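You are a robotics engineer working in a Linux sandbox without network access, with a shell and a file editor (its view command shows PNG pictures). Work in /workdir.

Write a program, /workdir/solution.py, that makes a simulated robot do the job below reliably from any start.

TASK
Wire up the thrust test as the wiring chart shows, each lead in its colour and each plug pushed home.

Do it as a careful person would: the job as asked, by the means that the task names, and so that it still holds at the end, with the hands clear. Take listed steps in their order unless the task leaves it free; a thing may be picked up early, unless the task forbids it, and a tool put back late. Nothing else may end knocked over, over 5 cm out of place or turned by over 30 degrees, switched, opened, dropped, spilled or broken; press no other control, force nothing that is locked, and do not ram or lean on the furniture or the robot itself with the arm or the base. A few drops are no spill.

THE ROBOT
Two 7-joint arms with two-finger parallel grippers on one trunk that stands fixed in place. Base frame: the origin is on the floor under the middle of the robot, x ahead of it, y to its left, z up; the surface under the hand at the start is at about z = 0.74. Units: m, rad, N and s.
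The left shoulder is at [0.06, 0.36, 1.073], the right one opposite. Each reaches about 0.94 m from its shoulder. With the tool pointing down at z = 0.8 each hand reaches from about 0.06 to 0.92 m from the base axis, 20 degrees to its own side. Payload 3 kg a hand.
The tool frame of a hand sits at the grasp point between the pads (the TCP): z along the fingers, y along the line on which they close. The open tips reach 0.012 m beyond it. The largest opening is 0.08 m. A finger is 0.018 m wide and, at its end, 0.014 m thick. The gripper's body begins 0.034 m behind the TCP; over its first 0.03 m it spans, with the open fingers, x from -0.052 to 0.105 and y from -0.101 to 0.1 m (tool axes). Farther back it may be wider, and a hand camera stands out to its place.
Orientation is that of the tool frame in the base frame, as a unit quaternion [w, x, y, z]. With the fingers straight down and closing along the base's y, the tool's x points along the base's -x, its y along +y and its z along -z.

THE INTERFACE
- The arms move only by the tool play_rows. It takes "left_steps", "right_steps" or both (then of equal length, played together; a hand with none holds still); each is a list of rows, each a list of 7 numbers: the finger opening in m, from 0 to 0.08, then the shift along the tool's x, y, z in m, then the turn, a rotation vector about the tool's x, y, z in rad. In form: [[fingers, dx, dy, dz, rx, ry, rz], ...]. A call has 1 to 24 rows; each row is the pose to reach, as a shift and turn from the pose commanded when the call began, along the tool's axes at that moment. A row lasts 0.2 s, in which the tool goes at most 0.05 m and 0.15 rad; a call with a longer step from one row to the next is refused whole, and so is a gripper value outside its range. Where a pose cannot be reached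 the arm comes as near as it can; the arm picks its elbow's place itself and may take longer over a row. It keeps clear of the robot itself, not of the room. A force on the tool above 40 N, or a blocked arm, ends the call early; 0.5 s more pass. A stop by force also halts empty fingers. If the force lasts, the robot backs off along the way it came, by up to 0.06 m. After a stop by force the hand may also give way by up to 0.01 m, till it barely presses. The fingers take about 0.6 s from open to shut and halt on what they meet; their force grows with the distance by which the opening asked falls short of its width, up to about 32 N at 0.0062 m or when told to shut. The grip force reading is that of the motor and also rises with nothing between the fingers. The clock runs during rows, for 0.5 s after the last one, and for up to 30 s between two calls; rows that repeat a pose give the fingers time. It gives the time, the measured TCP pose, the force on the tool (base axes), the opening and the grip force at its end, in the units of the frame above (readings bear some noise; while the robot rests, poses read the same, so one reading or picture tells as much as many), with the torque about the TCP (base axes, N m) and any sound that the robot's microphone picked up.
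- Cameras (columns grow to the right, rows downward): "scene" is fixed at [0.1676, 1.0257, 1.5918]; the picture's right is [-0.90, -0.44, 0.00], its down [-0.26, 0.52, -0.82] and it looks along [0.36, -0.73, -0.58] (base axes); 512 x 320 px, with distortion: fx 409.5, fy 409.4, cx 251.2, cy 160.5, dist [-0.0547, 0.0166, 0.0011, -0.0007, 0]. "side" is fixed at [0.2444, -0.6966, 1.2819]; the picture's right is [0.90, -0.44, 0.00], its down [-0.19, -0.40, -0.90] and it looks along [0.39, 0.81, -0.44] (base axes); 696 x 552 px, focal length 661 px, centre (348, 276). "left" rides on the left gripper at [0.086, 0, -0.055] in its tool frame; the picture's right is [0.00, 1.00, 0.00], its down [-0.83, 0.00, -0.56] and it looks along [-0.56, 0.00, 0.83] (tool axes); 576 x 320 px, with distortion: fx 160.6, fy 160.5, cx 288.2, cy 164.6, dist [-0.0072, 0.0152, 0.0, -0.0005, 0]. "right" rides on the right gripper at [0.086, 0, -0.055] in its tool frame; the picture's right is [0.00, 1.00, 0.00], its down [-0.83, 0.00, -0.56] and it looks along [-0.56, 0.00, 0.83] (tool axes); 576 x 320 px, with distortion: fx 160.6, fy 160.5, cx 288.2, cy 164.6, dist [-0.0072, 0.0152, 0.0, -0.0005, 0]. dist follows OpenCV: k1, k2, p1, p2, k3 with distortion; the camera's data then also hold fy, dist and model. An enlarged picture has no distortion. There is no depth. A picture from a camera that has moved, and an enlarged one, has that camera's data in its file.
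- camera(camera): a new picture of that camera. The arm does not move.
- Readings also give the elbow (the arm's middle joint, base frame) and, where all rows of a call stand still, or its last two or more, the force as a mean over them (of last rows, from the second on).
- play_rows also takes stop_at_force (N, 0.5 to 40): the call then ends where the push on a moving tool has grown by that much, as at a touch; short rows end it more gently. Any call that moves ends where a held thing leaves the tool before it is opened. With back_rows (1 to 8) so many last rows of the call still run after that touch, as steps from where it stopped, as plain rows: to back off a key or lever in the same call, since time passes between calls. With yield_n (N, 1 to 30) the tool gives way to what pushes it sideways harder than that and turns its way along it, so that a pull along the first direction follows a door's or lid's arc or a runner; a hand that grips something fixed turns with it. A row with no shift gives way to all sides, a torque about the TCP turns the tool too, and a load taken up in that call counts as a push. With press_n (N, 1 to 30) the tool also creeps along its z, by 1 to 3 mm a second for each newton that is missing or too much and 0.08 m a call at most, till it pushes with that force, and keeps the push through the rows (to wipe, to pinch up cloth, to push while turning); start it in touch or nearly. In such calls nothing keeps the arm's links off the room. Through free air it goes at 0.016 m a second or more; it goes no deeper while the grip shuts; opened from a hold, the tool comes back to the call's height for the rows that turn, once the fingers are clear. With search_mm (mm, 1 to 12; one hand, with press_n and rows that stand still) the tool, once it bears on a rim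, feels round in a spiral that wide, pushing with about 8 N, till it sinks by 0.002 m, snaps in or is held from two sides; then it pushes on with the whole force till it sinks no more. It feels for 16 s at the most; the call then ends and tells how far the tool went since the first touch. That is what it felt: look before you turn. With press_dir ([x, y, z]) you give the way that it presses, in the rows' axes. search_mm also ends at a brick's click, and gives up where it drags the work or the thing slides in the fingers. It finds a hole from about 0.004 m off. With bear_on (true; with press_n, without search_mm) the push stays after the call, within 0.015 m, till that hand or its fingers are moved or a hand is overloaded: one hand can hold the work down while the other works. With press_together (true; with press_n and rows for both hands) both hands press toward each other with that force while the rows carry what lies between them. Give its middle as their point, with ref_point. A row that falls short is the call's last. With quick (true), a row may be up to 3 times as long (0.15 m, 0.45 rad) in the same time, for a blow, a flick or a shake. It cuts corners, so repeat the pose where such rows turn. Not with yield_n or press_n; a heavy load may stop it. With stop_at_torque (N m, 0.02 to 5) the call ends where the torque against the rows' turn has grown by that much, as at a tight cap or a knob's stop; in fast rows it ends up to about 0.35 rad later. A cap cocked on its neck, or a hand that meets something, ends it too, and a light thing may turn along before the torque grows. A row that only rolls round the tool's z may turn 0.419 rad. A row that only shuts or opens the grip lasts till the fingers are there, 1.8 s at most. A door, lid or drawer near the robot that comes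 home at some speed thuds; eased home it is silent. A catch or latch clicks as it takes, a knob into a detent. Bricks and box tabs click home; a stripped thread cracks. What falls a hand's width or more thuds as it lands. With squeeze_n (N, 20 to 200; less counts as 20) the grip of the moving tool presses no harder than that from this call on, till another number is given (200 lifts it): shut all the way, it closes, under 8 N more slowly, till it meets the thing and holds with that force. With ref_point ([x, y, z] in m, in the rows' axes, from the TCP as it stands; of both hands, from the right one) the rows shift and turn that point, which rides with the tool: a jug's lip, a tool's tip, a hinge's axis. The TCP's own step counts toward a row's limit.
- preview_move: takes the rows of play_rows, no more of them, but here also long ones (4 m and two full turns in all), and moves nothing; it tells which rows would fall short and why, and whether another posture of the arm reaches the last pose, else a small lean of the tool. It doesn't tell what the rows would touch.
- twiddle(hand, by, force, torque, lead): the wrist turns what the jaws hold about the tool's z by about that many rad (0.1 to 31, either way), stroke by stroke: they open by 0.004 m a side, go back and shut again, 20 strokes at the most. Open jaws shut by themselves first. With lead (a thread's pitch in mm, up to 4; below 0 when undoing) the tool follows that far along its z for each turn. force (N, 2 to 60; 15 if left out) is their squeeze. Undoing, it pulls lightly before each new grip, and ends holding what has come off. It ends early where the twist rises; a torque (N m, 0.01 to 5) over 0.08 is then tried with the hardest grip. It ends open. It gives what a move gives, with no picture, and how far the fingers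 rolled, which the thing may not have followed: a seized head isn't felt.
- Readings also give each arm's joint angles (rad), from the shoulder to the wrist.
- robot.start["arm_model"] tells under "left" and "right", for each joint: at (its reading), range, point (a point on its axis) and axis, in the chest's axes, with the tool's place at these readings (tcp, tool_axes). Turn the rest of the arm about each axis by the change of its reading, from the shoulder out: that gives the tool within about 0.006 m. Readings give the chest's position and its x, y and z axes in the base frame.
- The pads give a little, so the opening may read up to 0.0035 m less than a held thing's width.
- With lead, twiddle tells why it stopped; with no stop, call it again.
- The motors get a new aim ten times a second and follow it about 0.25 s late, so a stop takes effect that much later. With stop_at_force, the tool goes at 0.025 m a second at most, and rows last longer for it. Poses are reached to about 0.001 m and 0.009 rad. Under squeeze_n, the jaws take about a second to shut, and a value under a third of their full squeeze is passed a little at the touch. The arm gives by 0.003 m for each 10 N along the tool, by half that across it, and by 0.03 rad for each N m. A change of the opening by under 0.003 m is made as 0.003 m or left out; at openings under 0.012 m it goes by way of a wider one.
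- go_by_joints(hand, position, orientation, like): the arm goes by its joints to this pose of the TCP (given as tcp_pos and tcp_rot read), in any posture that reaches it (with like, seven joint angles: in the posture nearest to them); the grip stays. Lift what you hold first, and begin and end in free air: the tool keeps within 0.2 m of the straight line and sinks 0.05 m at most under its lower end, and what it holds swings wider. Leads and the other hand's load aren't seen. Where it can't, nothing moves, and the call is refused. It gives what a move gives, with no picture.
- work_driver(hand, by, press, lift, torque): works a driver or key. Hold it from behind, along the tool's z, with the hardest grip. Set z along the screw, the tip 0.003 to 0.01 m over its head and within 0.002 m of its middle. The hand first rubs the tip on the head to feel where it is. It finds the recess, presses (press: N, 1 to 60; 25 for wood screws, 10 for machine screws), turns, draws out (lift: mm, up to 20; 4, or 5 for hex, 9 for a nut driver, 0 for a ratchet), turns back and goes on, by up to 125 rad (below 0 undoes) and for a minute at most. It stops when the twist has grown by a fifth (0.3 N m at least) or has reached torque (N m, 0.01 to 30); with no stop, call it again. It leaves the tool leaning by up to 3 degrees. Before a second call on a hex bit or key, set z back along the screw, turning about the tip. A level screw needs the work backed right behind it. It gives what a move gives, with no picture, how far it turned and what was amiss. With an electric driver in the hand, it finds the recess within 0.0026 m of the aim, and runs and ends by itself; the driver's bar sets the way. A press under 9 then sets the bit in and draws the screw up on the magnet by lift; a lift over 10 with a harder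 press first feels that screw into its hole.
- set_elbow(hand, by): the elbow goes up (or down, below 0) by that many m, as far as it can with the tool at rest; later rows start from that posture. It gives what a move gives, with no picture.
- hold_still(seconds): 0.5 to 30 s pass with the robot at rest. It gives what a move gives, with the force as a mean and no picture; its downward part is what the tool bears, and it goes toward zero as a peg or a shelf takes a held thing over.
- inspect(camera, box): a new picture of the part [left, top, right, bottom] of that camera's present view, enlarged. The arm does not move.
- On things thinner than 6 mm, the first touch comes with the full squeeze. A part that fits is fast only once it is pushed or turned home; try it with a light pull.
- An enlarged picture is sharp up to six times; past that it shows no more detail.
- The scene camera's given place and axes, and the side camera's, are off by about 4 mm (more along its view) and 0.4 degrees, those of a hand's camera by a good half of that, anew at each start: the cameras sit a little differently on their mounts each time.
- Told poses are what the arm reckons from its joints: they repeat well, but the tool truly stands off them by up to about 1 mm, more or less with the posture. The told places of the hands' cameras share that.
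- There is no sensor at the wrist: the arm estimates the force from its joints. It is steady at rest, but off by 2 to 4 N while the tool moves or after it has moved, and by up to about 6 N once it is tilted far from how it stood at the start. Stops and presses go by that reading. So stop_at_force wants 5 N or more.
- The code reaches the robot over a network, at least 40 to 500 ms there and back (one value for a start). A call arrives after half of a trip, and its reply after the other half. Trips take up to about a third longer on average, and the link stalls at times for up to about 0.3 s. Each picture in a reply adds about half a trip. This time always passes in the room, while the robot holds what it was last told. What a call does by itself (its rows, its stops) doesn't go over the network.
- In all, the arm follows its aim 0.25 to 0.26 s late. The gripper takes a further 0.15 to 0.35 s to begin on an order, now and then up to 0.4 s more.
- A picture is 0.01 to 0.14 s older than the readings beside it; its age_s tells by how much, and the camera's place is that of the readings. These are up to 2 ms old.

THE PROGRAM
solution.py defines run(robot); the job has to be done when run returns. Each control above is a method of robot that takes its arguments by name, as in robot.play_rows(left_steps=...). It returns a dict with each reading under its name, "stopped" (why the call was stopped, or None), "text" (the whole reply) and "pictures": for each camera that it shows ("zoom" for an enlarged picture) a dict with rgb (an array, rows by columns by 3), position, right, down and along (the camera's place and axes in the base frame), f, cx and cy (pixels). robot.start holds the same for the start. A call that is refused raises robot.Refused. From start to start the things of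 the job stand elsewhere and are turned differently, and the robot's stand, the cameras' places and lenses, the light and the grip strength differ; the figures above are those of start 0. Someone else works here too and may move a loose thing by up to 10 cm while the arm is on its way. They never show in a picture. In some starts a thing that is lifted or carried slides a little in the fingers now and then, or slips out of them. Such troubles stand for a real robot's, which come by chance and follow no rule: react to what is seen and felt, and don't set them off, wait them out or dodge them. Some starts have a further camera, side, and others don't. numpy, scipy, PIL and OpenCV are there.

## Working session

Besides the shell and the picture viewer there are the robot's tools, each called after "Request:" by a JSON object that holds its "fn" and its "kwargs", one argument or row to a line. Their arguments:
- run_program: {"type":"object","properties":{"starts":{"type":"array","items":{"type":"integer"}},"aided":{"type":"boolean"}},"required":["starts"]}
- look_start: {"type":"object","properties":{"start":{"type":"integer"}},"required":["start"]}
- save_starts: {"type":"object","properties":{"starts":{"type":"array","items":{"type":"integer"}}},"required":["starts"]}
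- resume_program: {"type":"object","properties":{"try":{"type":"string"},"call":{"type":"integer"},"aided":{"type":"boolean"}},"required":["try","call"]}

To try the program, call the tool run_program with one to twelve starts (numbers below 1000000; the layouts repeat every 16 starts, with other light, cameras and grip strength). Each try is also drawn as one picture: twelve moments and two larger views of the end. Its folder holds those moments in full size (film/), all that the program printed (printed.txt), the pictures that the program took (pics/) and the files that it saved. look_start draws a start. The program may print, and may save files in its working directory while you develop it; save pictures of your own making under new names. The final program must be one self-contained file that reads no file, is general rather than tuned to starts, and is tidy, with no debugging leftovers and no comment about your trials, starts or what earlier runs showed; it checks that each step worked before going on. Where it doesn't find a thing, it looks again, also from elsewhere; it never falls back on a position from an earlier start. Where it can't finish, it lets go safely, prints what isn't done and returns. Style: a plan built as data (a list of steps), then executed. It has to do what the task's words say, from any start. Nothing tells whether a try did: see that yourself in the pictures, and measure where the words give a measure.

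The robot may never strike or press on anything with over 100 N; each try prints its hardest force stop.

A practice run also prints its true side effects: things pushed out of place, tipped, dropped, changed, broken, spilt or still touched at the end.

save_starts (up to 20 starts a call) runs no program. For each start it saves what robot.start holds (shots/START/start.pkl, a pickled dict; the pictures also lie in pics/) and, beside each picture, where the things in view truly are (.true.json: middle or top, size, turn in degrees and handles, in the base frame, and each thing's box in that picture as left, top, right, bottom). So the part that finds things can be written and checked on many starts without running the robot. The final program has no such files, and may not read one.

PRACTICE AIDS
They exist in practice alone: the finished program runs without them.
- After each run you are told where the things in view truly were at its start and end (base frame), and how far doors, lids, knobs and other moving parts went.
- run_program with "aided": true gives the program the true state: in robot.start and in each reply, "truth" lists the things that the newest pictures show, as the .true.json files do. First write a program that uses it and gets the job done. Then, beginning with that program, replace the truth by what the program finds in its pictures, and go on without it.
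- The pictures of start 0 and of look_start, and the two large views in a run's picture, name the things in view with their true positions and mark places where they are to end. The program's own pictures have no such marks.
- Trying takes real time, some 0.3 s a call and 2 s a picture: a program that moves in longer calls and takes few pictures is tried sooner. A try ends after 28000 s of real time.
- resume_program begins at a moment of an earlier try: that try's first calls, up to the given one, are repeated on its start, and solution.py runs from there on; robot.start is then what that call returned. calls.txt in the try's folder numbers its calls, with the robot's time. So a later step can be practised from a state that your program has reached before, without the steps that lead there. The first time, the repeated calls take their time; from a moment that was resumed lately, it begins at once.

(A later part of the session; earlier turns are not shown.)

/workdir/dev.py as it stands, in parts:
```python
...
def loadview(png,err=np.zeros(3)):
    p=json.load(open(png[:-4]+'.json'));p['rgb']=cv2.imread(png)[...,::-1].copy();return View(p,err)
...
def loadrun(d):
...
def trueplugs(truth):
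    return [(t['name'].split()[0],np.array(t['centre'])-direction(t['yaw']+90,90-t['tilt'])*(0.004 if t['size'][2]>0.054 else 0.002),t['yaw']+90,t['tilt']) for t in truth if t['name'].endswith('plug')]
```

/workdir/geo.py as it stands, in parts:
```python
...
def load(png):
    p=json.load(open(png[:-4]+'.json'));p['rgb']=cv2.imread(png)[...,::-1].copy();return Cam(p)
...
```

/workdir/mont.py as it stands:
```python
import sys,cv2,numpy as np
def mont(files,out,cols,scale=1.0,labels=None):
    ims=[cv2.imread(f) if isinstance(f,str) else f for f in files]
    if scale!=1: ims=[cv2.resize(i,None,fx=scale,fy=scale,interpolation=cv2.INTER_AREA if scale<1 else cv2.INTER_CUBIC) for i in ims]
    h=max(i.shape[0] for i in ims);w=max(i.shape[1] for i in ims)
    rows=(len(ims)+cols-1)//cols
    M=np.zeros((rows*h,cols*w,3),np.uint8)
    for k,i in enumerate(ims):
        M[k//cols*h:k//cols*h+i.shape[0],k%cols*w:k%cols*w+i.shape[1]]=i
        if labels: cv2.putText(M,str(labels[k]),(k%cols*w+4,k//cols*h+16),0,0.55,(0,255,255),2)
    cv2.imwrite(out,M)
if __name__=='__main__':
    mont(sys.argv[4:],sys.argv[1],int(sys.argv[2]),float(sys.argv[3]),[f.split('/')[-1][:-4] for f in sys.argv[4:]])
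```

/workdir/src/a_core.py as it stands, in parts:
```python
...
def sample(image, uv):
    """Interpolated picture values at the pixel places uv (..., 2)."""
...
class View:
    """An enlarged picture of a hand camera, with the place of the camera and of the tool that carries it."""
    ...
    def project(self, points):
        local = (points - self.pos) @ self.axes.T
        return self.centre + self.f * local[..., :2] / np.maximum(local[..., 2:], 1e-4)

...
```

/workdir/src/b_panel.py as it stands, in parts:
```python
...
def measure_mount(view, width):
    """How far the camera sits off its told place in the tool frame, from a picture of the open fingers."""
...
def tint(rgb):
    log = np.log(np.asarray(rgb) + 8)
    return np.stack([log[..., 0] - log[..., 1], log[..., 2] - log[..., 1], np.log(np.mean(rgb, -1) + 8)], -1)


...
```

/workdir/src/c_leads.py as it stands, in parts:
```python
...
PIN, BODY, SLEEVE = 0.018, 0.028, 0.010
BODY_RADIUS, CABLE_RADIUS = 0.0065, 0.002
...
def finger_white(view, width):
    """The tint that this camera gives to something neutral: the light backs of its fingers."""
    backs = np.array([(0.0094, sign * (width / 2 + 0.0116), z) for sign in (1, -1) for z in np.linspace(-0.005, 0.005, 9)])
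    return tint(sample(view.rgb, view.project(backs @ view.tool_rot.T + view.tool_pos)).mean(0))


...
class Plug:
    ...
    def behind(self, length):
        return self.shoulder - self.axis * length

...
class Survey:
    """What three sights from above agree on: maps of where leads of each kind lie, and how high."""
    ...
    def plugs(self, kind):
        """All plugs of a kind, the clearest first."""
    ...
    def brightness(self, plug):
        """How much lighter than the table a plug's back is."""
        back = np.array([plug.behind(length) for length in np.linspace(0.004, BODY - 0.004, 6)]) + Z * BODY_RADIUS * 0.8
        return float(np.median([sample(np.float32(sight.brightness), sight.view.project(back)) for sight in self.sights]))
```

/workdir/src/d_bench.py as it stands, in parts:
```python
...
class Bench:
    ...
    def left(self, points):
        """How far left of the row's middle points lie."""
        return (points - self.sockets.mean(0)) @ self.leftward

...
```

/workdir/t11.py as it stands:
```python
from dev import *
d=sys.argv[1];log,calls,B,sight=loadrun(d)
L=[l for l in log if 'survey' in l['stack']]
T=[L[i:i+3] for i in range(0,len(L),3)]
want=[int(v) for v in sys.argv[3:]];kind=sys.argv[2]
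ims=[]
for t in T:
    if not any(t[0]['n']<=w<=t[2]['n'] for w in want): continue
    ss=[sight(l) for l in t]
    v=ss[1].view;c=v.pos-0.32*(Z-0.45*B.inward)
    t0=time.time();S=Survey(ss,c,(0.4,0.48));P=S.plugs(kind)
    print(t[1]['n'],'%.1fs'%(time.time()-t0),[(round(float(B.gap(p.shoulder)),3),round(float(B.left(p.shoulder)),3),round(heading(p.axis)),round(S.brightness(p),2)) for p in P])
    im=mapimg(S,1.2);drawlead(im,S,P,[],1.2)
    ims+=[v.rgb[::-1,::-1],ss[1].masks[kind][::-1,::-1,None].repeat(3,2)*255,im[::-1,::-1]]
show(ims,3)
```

View /workdir/v/a.png

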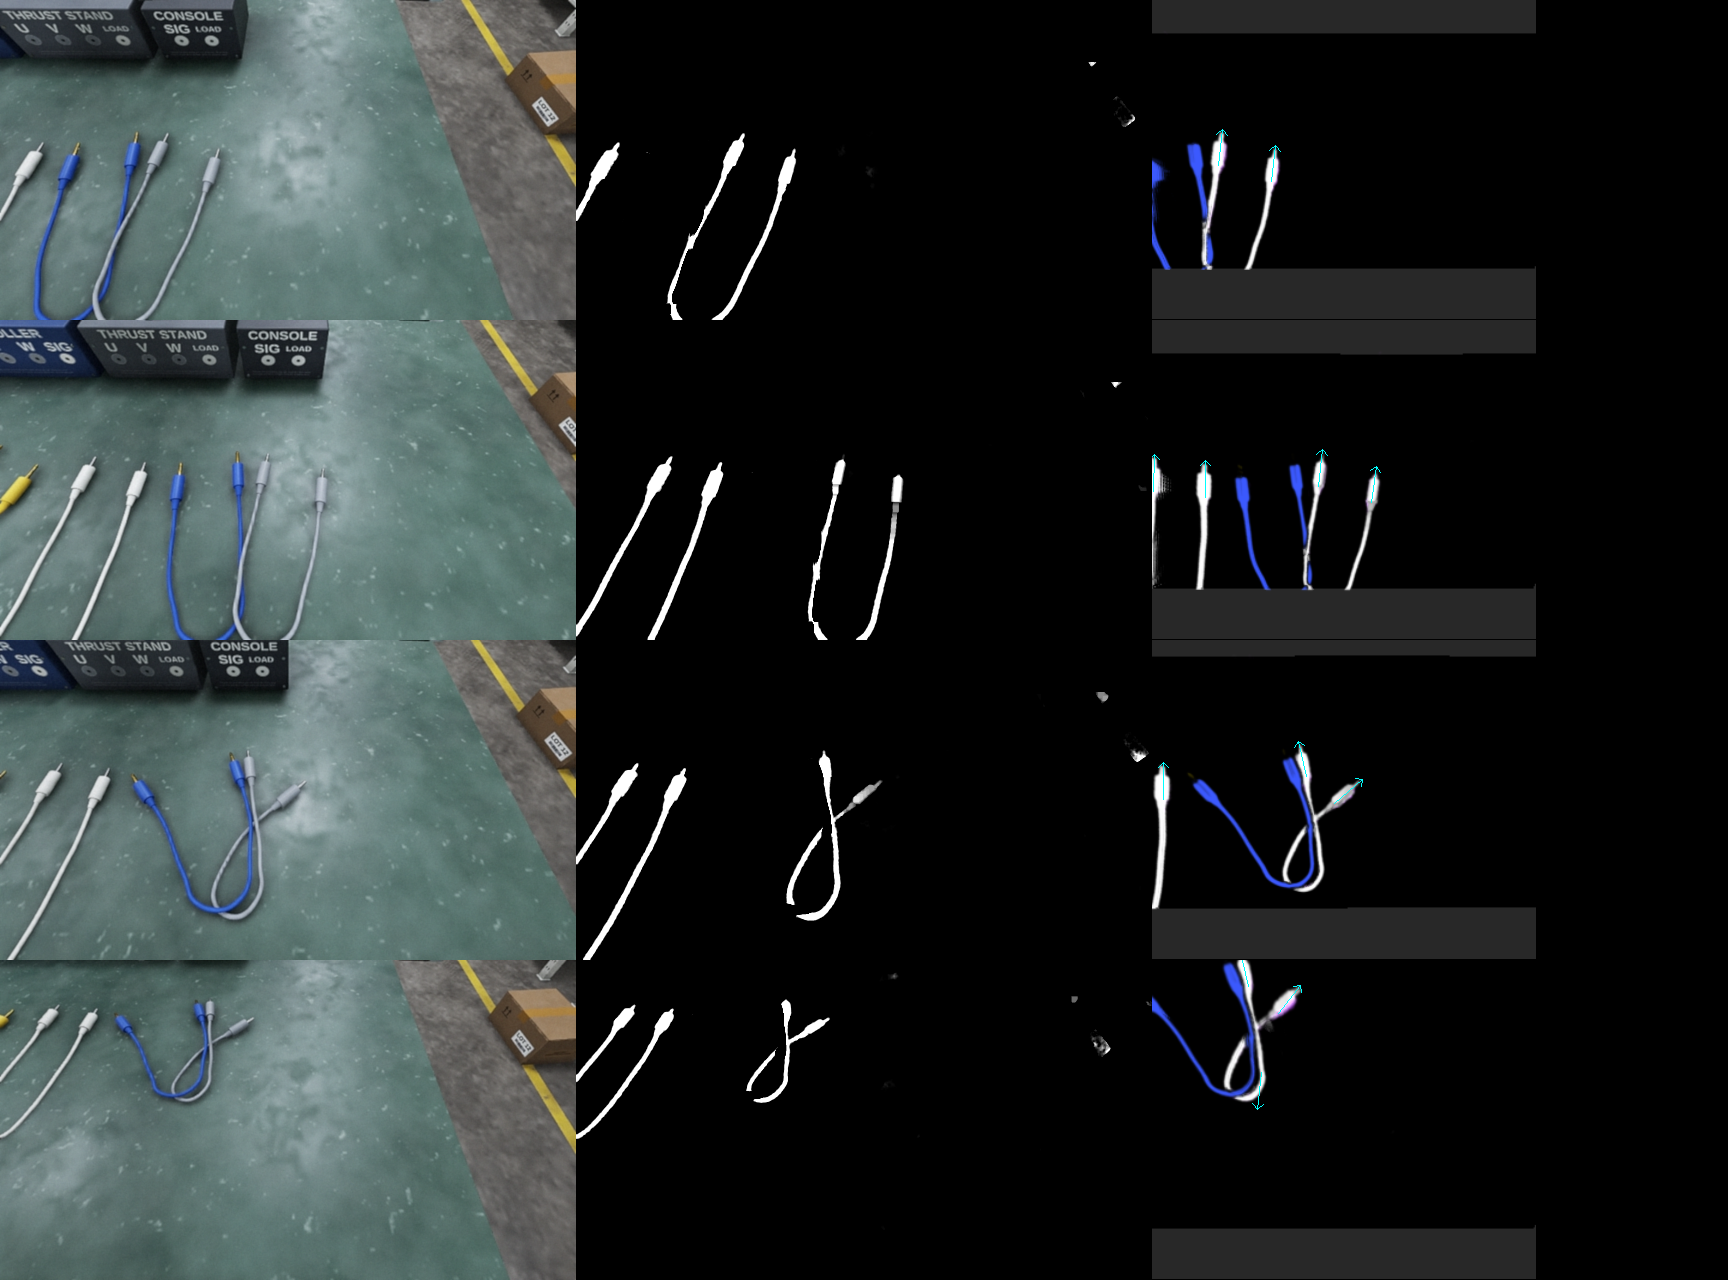

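```bash
cd /workdir && python3 - <<'EOF'
from dev import *
log,calls,B,sight=loadrun('runs/010_start3')
print([l['n'] for l in log if 'find_leads' in l['stack']])
for c in calls:
    if c['reply'].get('stopped'):
        r=c['reply'];s='left' if 'left_steps' in c['args'] or c['args'].get('hand')=='left' else 'right'
        if 'stop_at_force' not in c['args'] or np.linalg.norm(r[s+'_ft_force'])>30:
            print(c['n'],c['stack'][:5],r['stopped'][:150],np.round(r[s+'_tcp_pos'],3),r[s+'_ft_force'])
EOF
```

```text
[46, 48, 50, 52, 54, 56, 58, 60, 62, 65, 67, 69]
717 ['play', 'insert', 'carry_in', 'plug_in', 'wire'] stopped in row 4 (left hand): it sank and bears again, or is held from two sides; the commanded pose is now the measured one [0.779 0.036 0.784] [-0.2, 1.5, 1.2]
1088 ['play', 'insert', 'carry_in', 'plug_in', 'wire'] stopped in row 4 (right hand): it sank and bears again, or is held from two sides; the commanded pose is now the measured one [ 0.777 -0.036  0.786] [-2.0, -2.2, -3.3]
1135 ['play', 'insert', 'carry_in', 'plug_in', 'wire'] stopped in row 4 (left hand): it sank and bears again, or is held from two sides; the commanded pose is now the measured one [0.776 0.08  0.784] [1.2, 0.8, 1.0]
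1183 ['play', 'insert', 'carry_in', 'plug_in', 'wire'] stopped in row 4 (left hand): it sank and bears again, or is held from two sides; the commanded pose is now the measured one [0.782 0.079 0.786] [0.3, 1.3, 1.0]
1324 ['play', 'insert', 'carry_in', 'plug_in', 'wire'] stopped in row 4 (left hand): it sank and bears again, or is held from two sides; the commanded pose is now the measured one [0.777 0.333 0.782] [1.0, 0.8, 1.3]
1521 ['play', 'insert', 'carry_in', 'plug_in', 'wire'] stopped in row 4 (left hand): it sank and bears again, or is held from two sides; the commanded pose is now the measured one [0.783 0.334 0.789] [0.0, -0.5, 0.8]
1592 ['play', 'set_fingers', 'take', 'rearrange', 'plug_in'] stopped in row 1 (left hand): the force on the tool passed its limit at 40 N (the readings are from after the stop); the commanded pose is now the mea [0.53  0.275 0.752] [1.3, 1.4, 0.9]
1632 ['play', 'insert', 'carry_in', 'plug_in', 'wire'] stopped in row 4 (left hand): it sank and bears again, or is held from two sides; the commanded pose is now the measured one [0.78  0.252 0.788] [1.8, 2.2, 0.2]
```

```bash
cd /workdir && python3 t11.py runs/010_start3 pale 48 54 60 67; cat runs/010_start3/calls.txt | sed -n '1585,1595p' | cut -c1-220; grep -n -i "force" runs/010_start3/calls.txt | head -20 | cut -c1-200
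```

```text
48 0.9s []
54 1.4s [(0.049, -0.098, -3, 0.74), (0.055, -0.149, -4, 0.74)]
60 1.3s [(0.047, -0.375, -20, 0.6), (0.029, -0.326, -19, 0.52), (0.055, -0.151, -6, 0.65), (0.047, -0.099, -6, 0.65)]
67 1.2s [(0.045, -0.376, -20, 0.63), (0.052, -0.153, -6, 0.79), (0.025, -0.328, -19, 0.54), (0.046, -0.101, -5, 0.8)]
1585 2399.2 s play_rows
1586 2399.2 s inspect
1587 2400.5 s play_rows
1588 2400.6 s inspect
1589 2404.5 s go_by_joints
1590 2406.3 s play_rows
1591 2408.9 s play_rows
1592 2410.0 s play_rows
1593 2413.5 s play_rows
1594 2415.7 s play_rows
1595 2417.5 s play_rows
```

View /workdir/v/a.png

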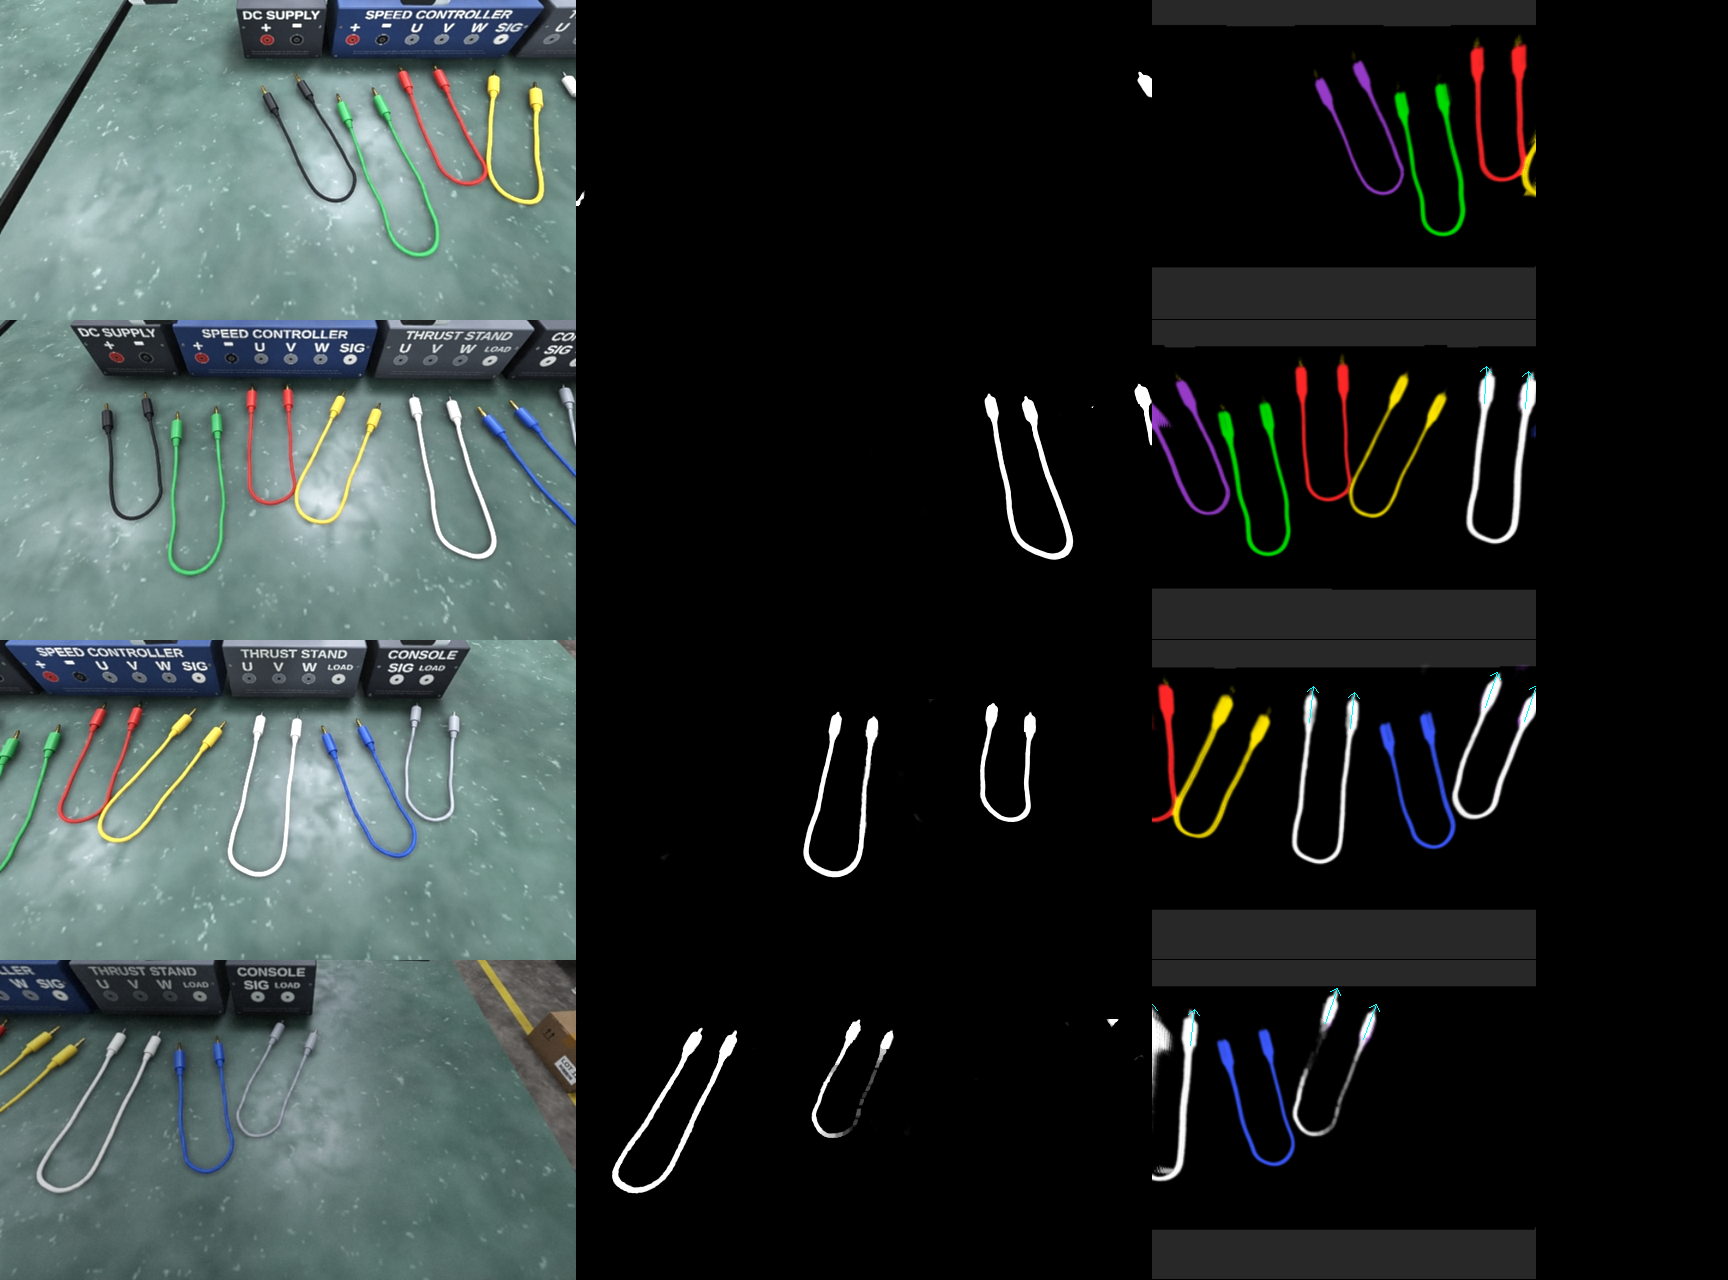

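```bash
cd /workdir && cat > t12.py <<'EOF'
from dev import *
for d in sorted(glob.glob('runs/009_*'))+['runs/010_start3']:
    log,calls,B,sight=loadrun(d)
    if '010' in d:
        L=[l for l in log if 'survey' in l['stack']][:60]
    else: L=[l for l in log if l['tag']!='finger' and not any(s in l['stack'] for s in('calibrate','find_instruments','measure_sockets','study_chart'))]
    print(d,len(L),set(str(l['tag'])[:12] for l in L))
    T=[L[i:i+3] for i in range(0,len(L)-2,3)]
    hands={}
    for l in log:
        if l['side'] not in hands and (l['tag']=='finger' or 'calibrate' in l['stack']):
            e=measure_mount(View(l['pic'],np.zeros(3)),l['width']);hands[l['side']]=finger_white(View(l['pic'],e),l['width'])
    for t in T[:14]:
        ss=[sight(l) for l in t]
        c=np.mean([s.view.pos for s in (ss[0],ss[2])],0)+0.04*B.inward
        S=Survey(ss,c,(0.4,0.48));P=S.plugs('pale')
        W=[q[1] for q in trueplugs(t[1]['truth']) if q[0]=='white']
        for p in P:
            back=np.array([p.behind(x) for x in np.linspace(0.004,BODY-0.004,6)])+Z*BODY_RADIUS*0.8
            rgb=np.median([sample(s.view.rgb,s.view.project(back)) for s in ss],(0,1))
            tt=tint(rgb)-hands[t[1]['side']]
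            isw=any(np.linalg.norm((w-p.middle)[:2])<0.015 for w in W)
            print('  ',t[1]['side'],'W' if isw else 'g','left %.2f'%B.left(p.middle),'rgb',rgb.round(),'br %.2f'%S.brightness(p),'b-r %.3f'%(tt[1]-tt[0]),'abs %.2f'%tt[2])
EOF
python3 t12.py
```

```text
runs/009_start21 16 {'survey 0.08', 'panel', 'survey 0.30', 'survey -0.30', 'survey -0.08'}
   right g left -0.14 rgb [254. 254. 254.] br 0.73 b-r -0.035 abs 0.13
   left W left -0.09 rgb [254. 254. 251.] br 0.74 b-r 0.014 abs 0.11
   left W left -0.14 rgb [254. 253. 250.] br 0.73 b-r 0.013 abs 0.11
   right W left -0.14 rgb [249. 254. 254.] br 0.74 b-r -0.016 abs 0.12
   right W left -0.08 rgb [250. 254. 255.] br 0.74 b-r -0.017 abs 0.12
   right g left -0.26 rgb [204. 205. 204.] br 0.53 b-r -0.033 abs -0.08
   right g left -0.20 rgb [198. 201. 200.] br 0.49 b-r -0.028 abs -0.10
   right W left -0.09 rgb [254. 255. 254.] br 0.64 b-r -0.035 abs 0.13
   right W left -0.14 rgb [254. 255. 255.] br 0.64 b-r -0.033 abs 0.13
   right g left -0.21 rgb [201. 209. 211.] br 0.45 b-r 0.014 abs -0.07
runs/009_start42 16 {'survey 0.08', 'panel', 'survey 0.30', 'survey -0.30', 'survey -0.08'}
   left W left -0.08 rgb [231. 230. 222.] br 0.96 b-r -0.035 abs 0.19
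   right g left -0.30 rgb [171. 183. 185.] br 0.70 b-r 0.022 abs 0.03
   right W left -0.10 rgb [222. 233. 229.] br 0.99 b-r -0.027 abs 0.26
   right W left -0.09 rgb [221. 231. 227.] br 0.99 b-r -0.032 abs 0.25
   right W left -0.09 rgb [223. 234. 230.] br 1.00 b-r -0.026 abs 0.26
   right g left -0.35 rgb [168. 179. 182.] br 0.70 b-r 0.022 abs 0.01
   right g left -0.30 rgb [165. 175. 177.] br 0.68 b-r 0.014 abs -0.01
   right W left -0.10 rgb [215. 225. 222.] br 0.93 b-r -0.026 abs 0.23
   right W left -0.09 rgb [216. 226. 224.] br 0.94 b-r -0.021 abs 0.23
runs/009_start63 16 {'survey 0.08', 'panel', 'survey 0.30', 'survey -0.30', 'survey -0.08'}
   right g left -0.12 rgb [222. 226. 227.] br 1.08 b-r -0.062 abs 0.38
   right g left -0.16 rgb [221. 226. 226.] br 1.06 b-r -0.064 abs 0.38
   left W left -0.10 rgb [231. 239. 241.] br 0.96 b-r -0.073 abs 0.27
   right W left -0.10 rgb [230. 234. 234.] br 0.99 b-r -0.066 abs 0.41
   right W left -0.15 rgb [233. 239. 237.] br 1.00 b-r -0.067 abs 0.43
   right g left -0.30 rgb [156. 168. 177.] br 0.64 b-r 0.039 abs 0.09
   right g left -0.13 rgb [73. 89. 84.] br 0.05 b-r 0.038 abs -0.57
   right g left -0.18 rgb [212. 217. 216.] br 0.85 b-r -0.067 abs 0.34
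   right W left -0.11 rgb [222. 226. 224.] br 0.96 b-r -0.075 abs 0.38
   right W left -0.16 rgb [219. 222. 224.] br 0.94 b-r -0.062 abs 0.37
   right g left -0.34 rgb [154. 166. 175.] br 0.67 b-r 0.035 abs 0.08
   right g left -0.30 rgb [149. 159. 168.] br 0.60 b-r 0.034 abs 0.05
   right g left -0.13 rgb [179. 185. 185.] br 0.70 b-r -0.053 abs 0.18
   right g left -0.18 rgb [80. 96. 91.] br 0.04 b-r 0.037 abs -0.49
runs/010_start3 60 {''}
   left W left -0.10 rgb [255. 255. 255.] br 0.74 b-r -0.066 abs 0.14
   left W left -0.15 rgb [254. 255. 254.] br 0.74 b-r -0.066 abs 0.14
   left g left -0.32 rgb [209. 217. 230.] br 0.53 b-r 0.028 abs -0.01
   left W left -0.15 rgb [255. 255. 255.] br 0.65 b-r -0.067 abs 0.14
   left W left -0.10 rgb [255. 255. 255.] br 0.65 b-r -0.066 abs 0.14
   left g left -0.37 rgb [227. 234. 247.] br 0.60 b-r 0.013 abs 0.07
   right W left -0.15 rgb [212. 215. 216.] br 0.79 b-r -0.062 abs 0.24
   right g left -0.37 rgb [173. 182. 191.] br 0.63 b-r 0.013 abs 0.08
   right g left -0.32 rgb [159. 167. 176.] br 0.54 b-r 0.014 abs 0.00
   right W left -0.10 rgb [215. 217. 218.] br 0.80 b-r -0.071 abs 0.25
   left W left -0.15 rgb [255. 255. 255.] br 0.79 b-r -0.067 abs 0.14
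   left W left -0.10 rgb [255. 255. 255.] br 0.79 b-r -0.066 abs 0.14
   left W left -0.10 rgb [255. 255. 255.] br 0.77 b-r -0.066 abs 0.14
   right W left -0.15 rgb [226. 229. 231.] br 0.80 b-r -0.063 abs 0.30
   right W left -0.10 rgb [224. 228. 230.] br 0.80 b-r -0.062 abs 0.30
   right g left -0.37 rgb [190. 197. 208.] br 0.65 b-r 0.004 abs 0.17
   right g left -0.32 rgb [175. 184. 194.] br 0.55 b-r 0.014 abs 0.10
   right g left -0.37 rgb [197. 206. 216.] br 0.69 b-r 0.005 abs 0.20
   right g left -0.32 rgb [177. 185. 196.] br 0.58 b-r 0.017 abs 0.10
   right W left -0.15 rgb [235. 239. 240.] br 0.82 b-r -0.061 abs 0.34
   right W left -0.10 rgb [237. 240. 241.] br 0.83 b-r -0.065 abs 0.35
   right W left -0.15 rgb [236. 238. 239.] br 0.80 b-r -0.071 abs 0.34
   right W left -0.09 rgb [233. 236. 237.] br 0.80 b-r -0.069 abs 0.33
   right g left -0.37 rgb [190. 199. 210.] br 0.62 b-r 0.010 abs 0.17
   right g left -0.32 rgb [173. 183. 194.] br 0.54 b-r 0.022 abs 0.09
   right W left -0.15 rgb [223. 226. 227.] br 0.80 b-r -0.069 abs 0.29
   right W left -0.09 rgb [222. 224. 226.] br 0.80 b-r -0.068 abs 0.28
   right g left -0.32 rgb [164. 173. 184.] br 0.55 b-r 0.024 abs 0.04
   right g left -0.37 rgb [186. 194. 204.] br 0.62 b-r 0.003 abs 0.15
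   right W left -0.15 rgb [226. 227. 229.] br 0.80 b-r -0.070 abs 0.30
   right W left -0.09 rgb [226. 228. 230.] br 0.80 b-r -0.069 abs 0.30
   right g left -0.29 rgb [177. 186. 195.] br 0.61 b-r 0.008 abs 0.10
   right g left -0.36 rgb [179. 187. 197.] br 0.62 b-r 0.008 abs 0.11
   right g left -0.36 rgb [185. 195. 206.] br 0.64 b-r 0.019 abs 0.15
   right g left -0.30 rgb [188. 197. 208.] br 0.66 b-r 0.012 abs 0.16
   right W left -0.15 rgb [233. 234. 235.] br 0.84 b-r -0.073 abs 0.32
   right W left -0.09 rgb [230. 233. 234.] br 0.83 b-r -0.066 abs 0.32
```

```bash
cd /workdir && python3 - <<'EOF'
from dev import *
log,calls,B,sight=loadrun('runs/010_start3')
for c in calls:
    r=c['reply'];s='left' if 'left_steps' in c['args'] or c['args'].get('hand')=='left' else 'right'
    if c['n'] in (1065,1066,1609,1610,1591,1592,1593):
        print(c['n'],c['stack'][:4],str(r['stopped'])[:110],np.round(r[s+'_tcp_pos'],4),r[s+'_ft_force'],r[s+'_grip_width'])
# end height of all guarded descents
z=[(c['reply'][('left' if 'left_steps' in c['args'] else 'right')+'_tcp_pos'][2],bool(c['reply']['stopped'])) for c in calls if c['stack'][:3]==['play','go','take'] and 'stop_at_force' in c['args']]
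print(np.round([a for a,b in z],4));print(sum(b for a,b in z),len(z))
import collections
T=collections.Counter();last=0
for c in calls:
    k=[s for s in c['stack'] if s in('survey','take','look_at_hold','insert','let_go','drag','recover','park','measure_sockets')][:1]
    T[str(k)]+=c['reply']['clock']-last;last=c['reply']['clock']
print(T)
v=loadview('start0/pics/000_scene.png') if 0 else None
EOF
python3 - <<'EOF'
import json,glob
for f in sorted(glob.glob('/workdir/shots/*/pics/*scene.true.json'))[:3]:
    t=json.load(open(f));print(f,[ (x['name'],x.get('centre') or x.get('top'),x['size']) for x in (t if isinstance(t,list) else t['things']) if 'plug' not in x['name']])
EOF
```

```text
1065 ['play', 'go', 'take', 'carry_in'] None [ 0.6039 -0.0386  0.806 ] [0.6, -1.5, -1.5] 0.023
1066 ['play', 'go', 'take', 'carry_in'] stopped in row 2 (right hand): the force on the tool changed by as much as was asked; the commanded pose now l [ 0.6036 -0.0384  0.7645] [0.1, -1.0, -0.7] 0.0227
1591 ['play', 'go', 'take', 'rearrange'] None [0.5294 0.2753 0.7524] [1.5, 0.6, 2.1] 0.0148
1592 ['play', 'set_fingers', 'take', 'rearrange'] stopped in row 1 (left hand): the force on the tool passed its limit at 40 N (the readings are from after the  [0.5295 0.2753 0.7525] [1.3, 1.4, 0.9] 0.0039
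1593 ['play', 'go', 'drag', 'rearrange'] None [0.6344 0.2766 0.7963] [1.8, 1.6, 0.3] 0.0028
1609 ['play', 'go', 'take', 'carry_in'] None [0.6651 0.277  0.8053] [2.6, 0.4, 0.9] 0.0232
1610 ['play', 'go', 'take', 'carry_in'] stopped in row 2 (left hand): the force on the tool changed by as much as was asked; the commanded pose now li [0.6658 0.276  0.76  ] [1.4, 0.8, 3.3] 0.023
[0.7524 0.7526 0.7523 0.7525 0.7522 0.7522 0.752  0.7535 0.7524 0.7535 0.755  0.7556 0.756  0.7552 0.7561 0.7557 0.7558 0.7555 0.7553 0.7552 0.7554 0.756  0.7557 0.7552 0.7707 0.7645 0.7565 0.7778
 0.7552 0.755  0.755  0.7524 0.7522 0.7523 0.7526 0.7553 0.7554 0.7553 0.7555 0.7551 0.7552 0.7551 0.7547 0.7557 0.7525 0.7525 0.7523 0.7524 0.76   0.7586 0.7552 0.7559 0.7557 0.756  0.7546 0.7672
 0.7522 0.7558 0.7554 0.7566 0.7558]
3 61
Counter({"['survey']": 1018.3000000000001, "['take']": 733.7999999999995, "['insert']": 360.8000000000002, "['let_go']": 278.9000000000003, "['recover']": 128.30000000000052, "['drag']": 127.60000000000015, "['park']": 114.79999999999916, "['look_at_hold']": 75.60000000000014, "['measure_sockets']": 23.799999999999997, '[]': 12.100000000000007})Traceback (most recent call last):
  File "<stdin>", line 3, in <module>
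KeyError: 'size'
```

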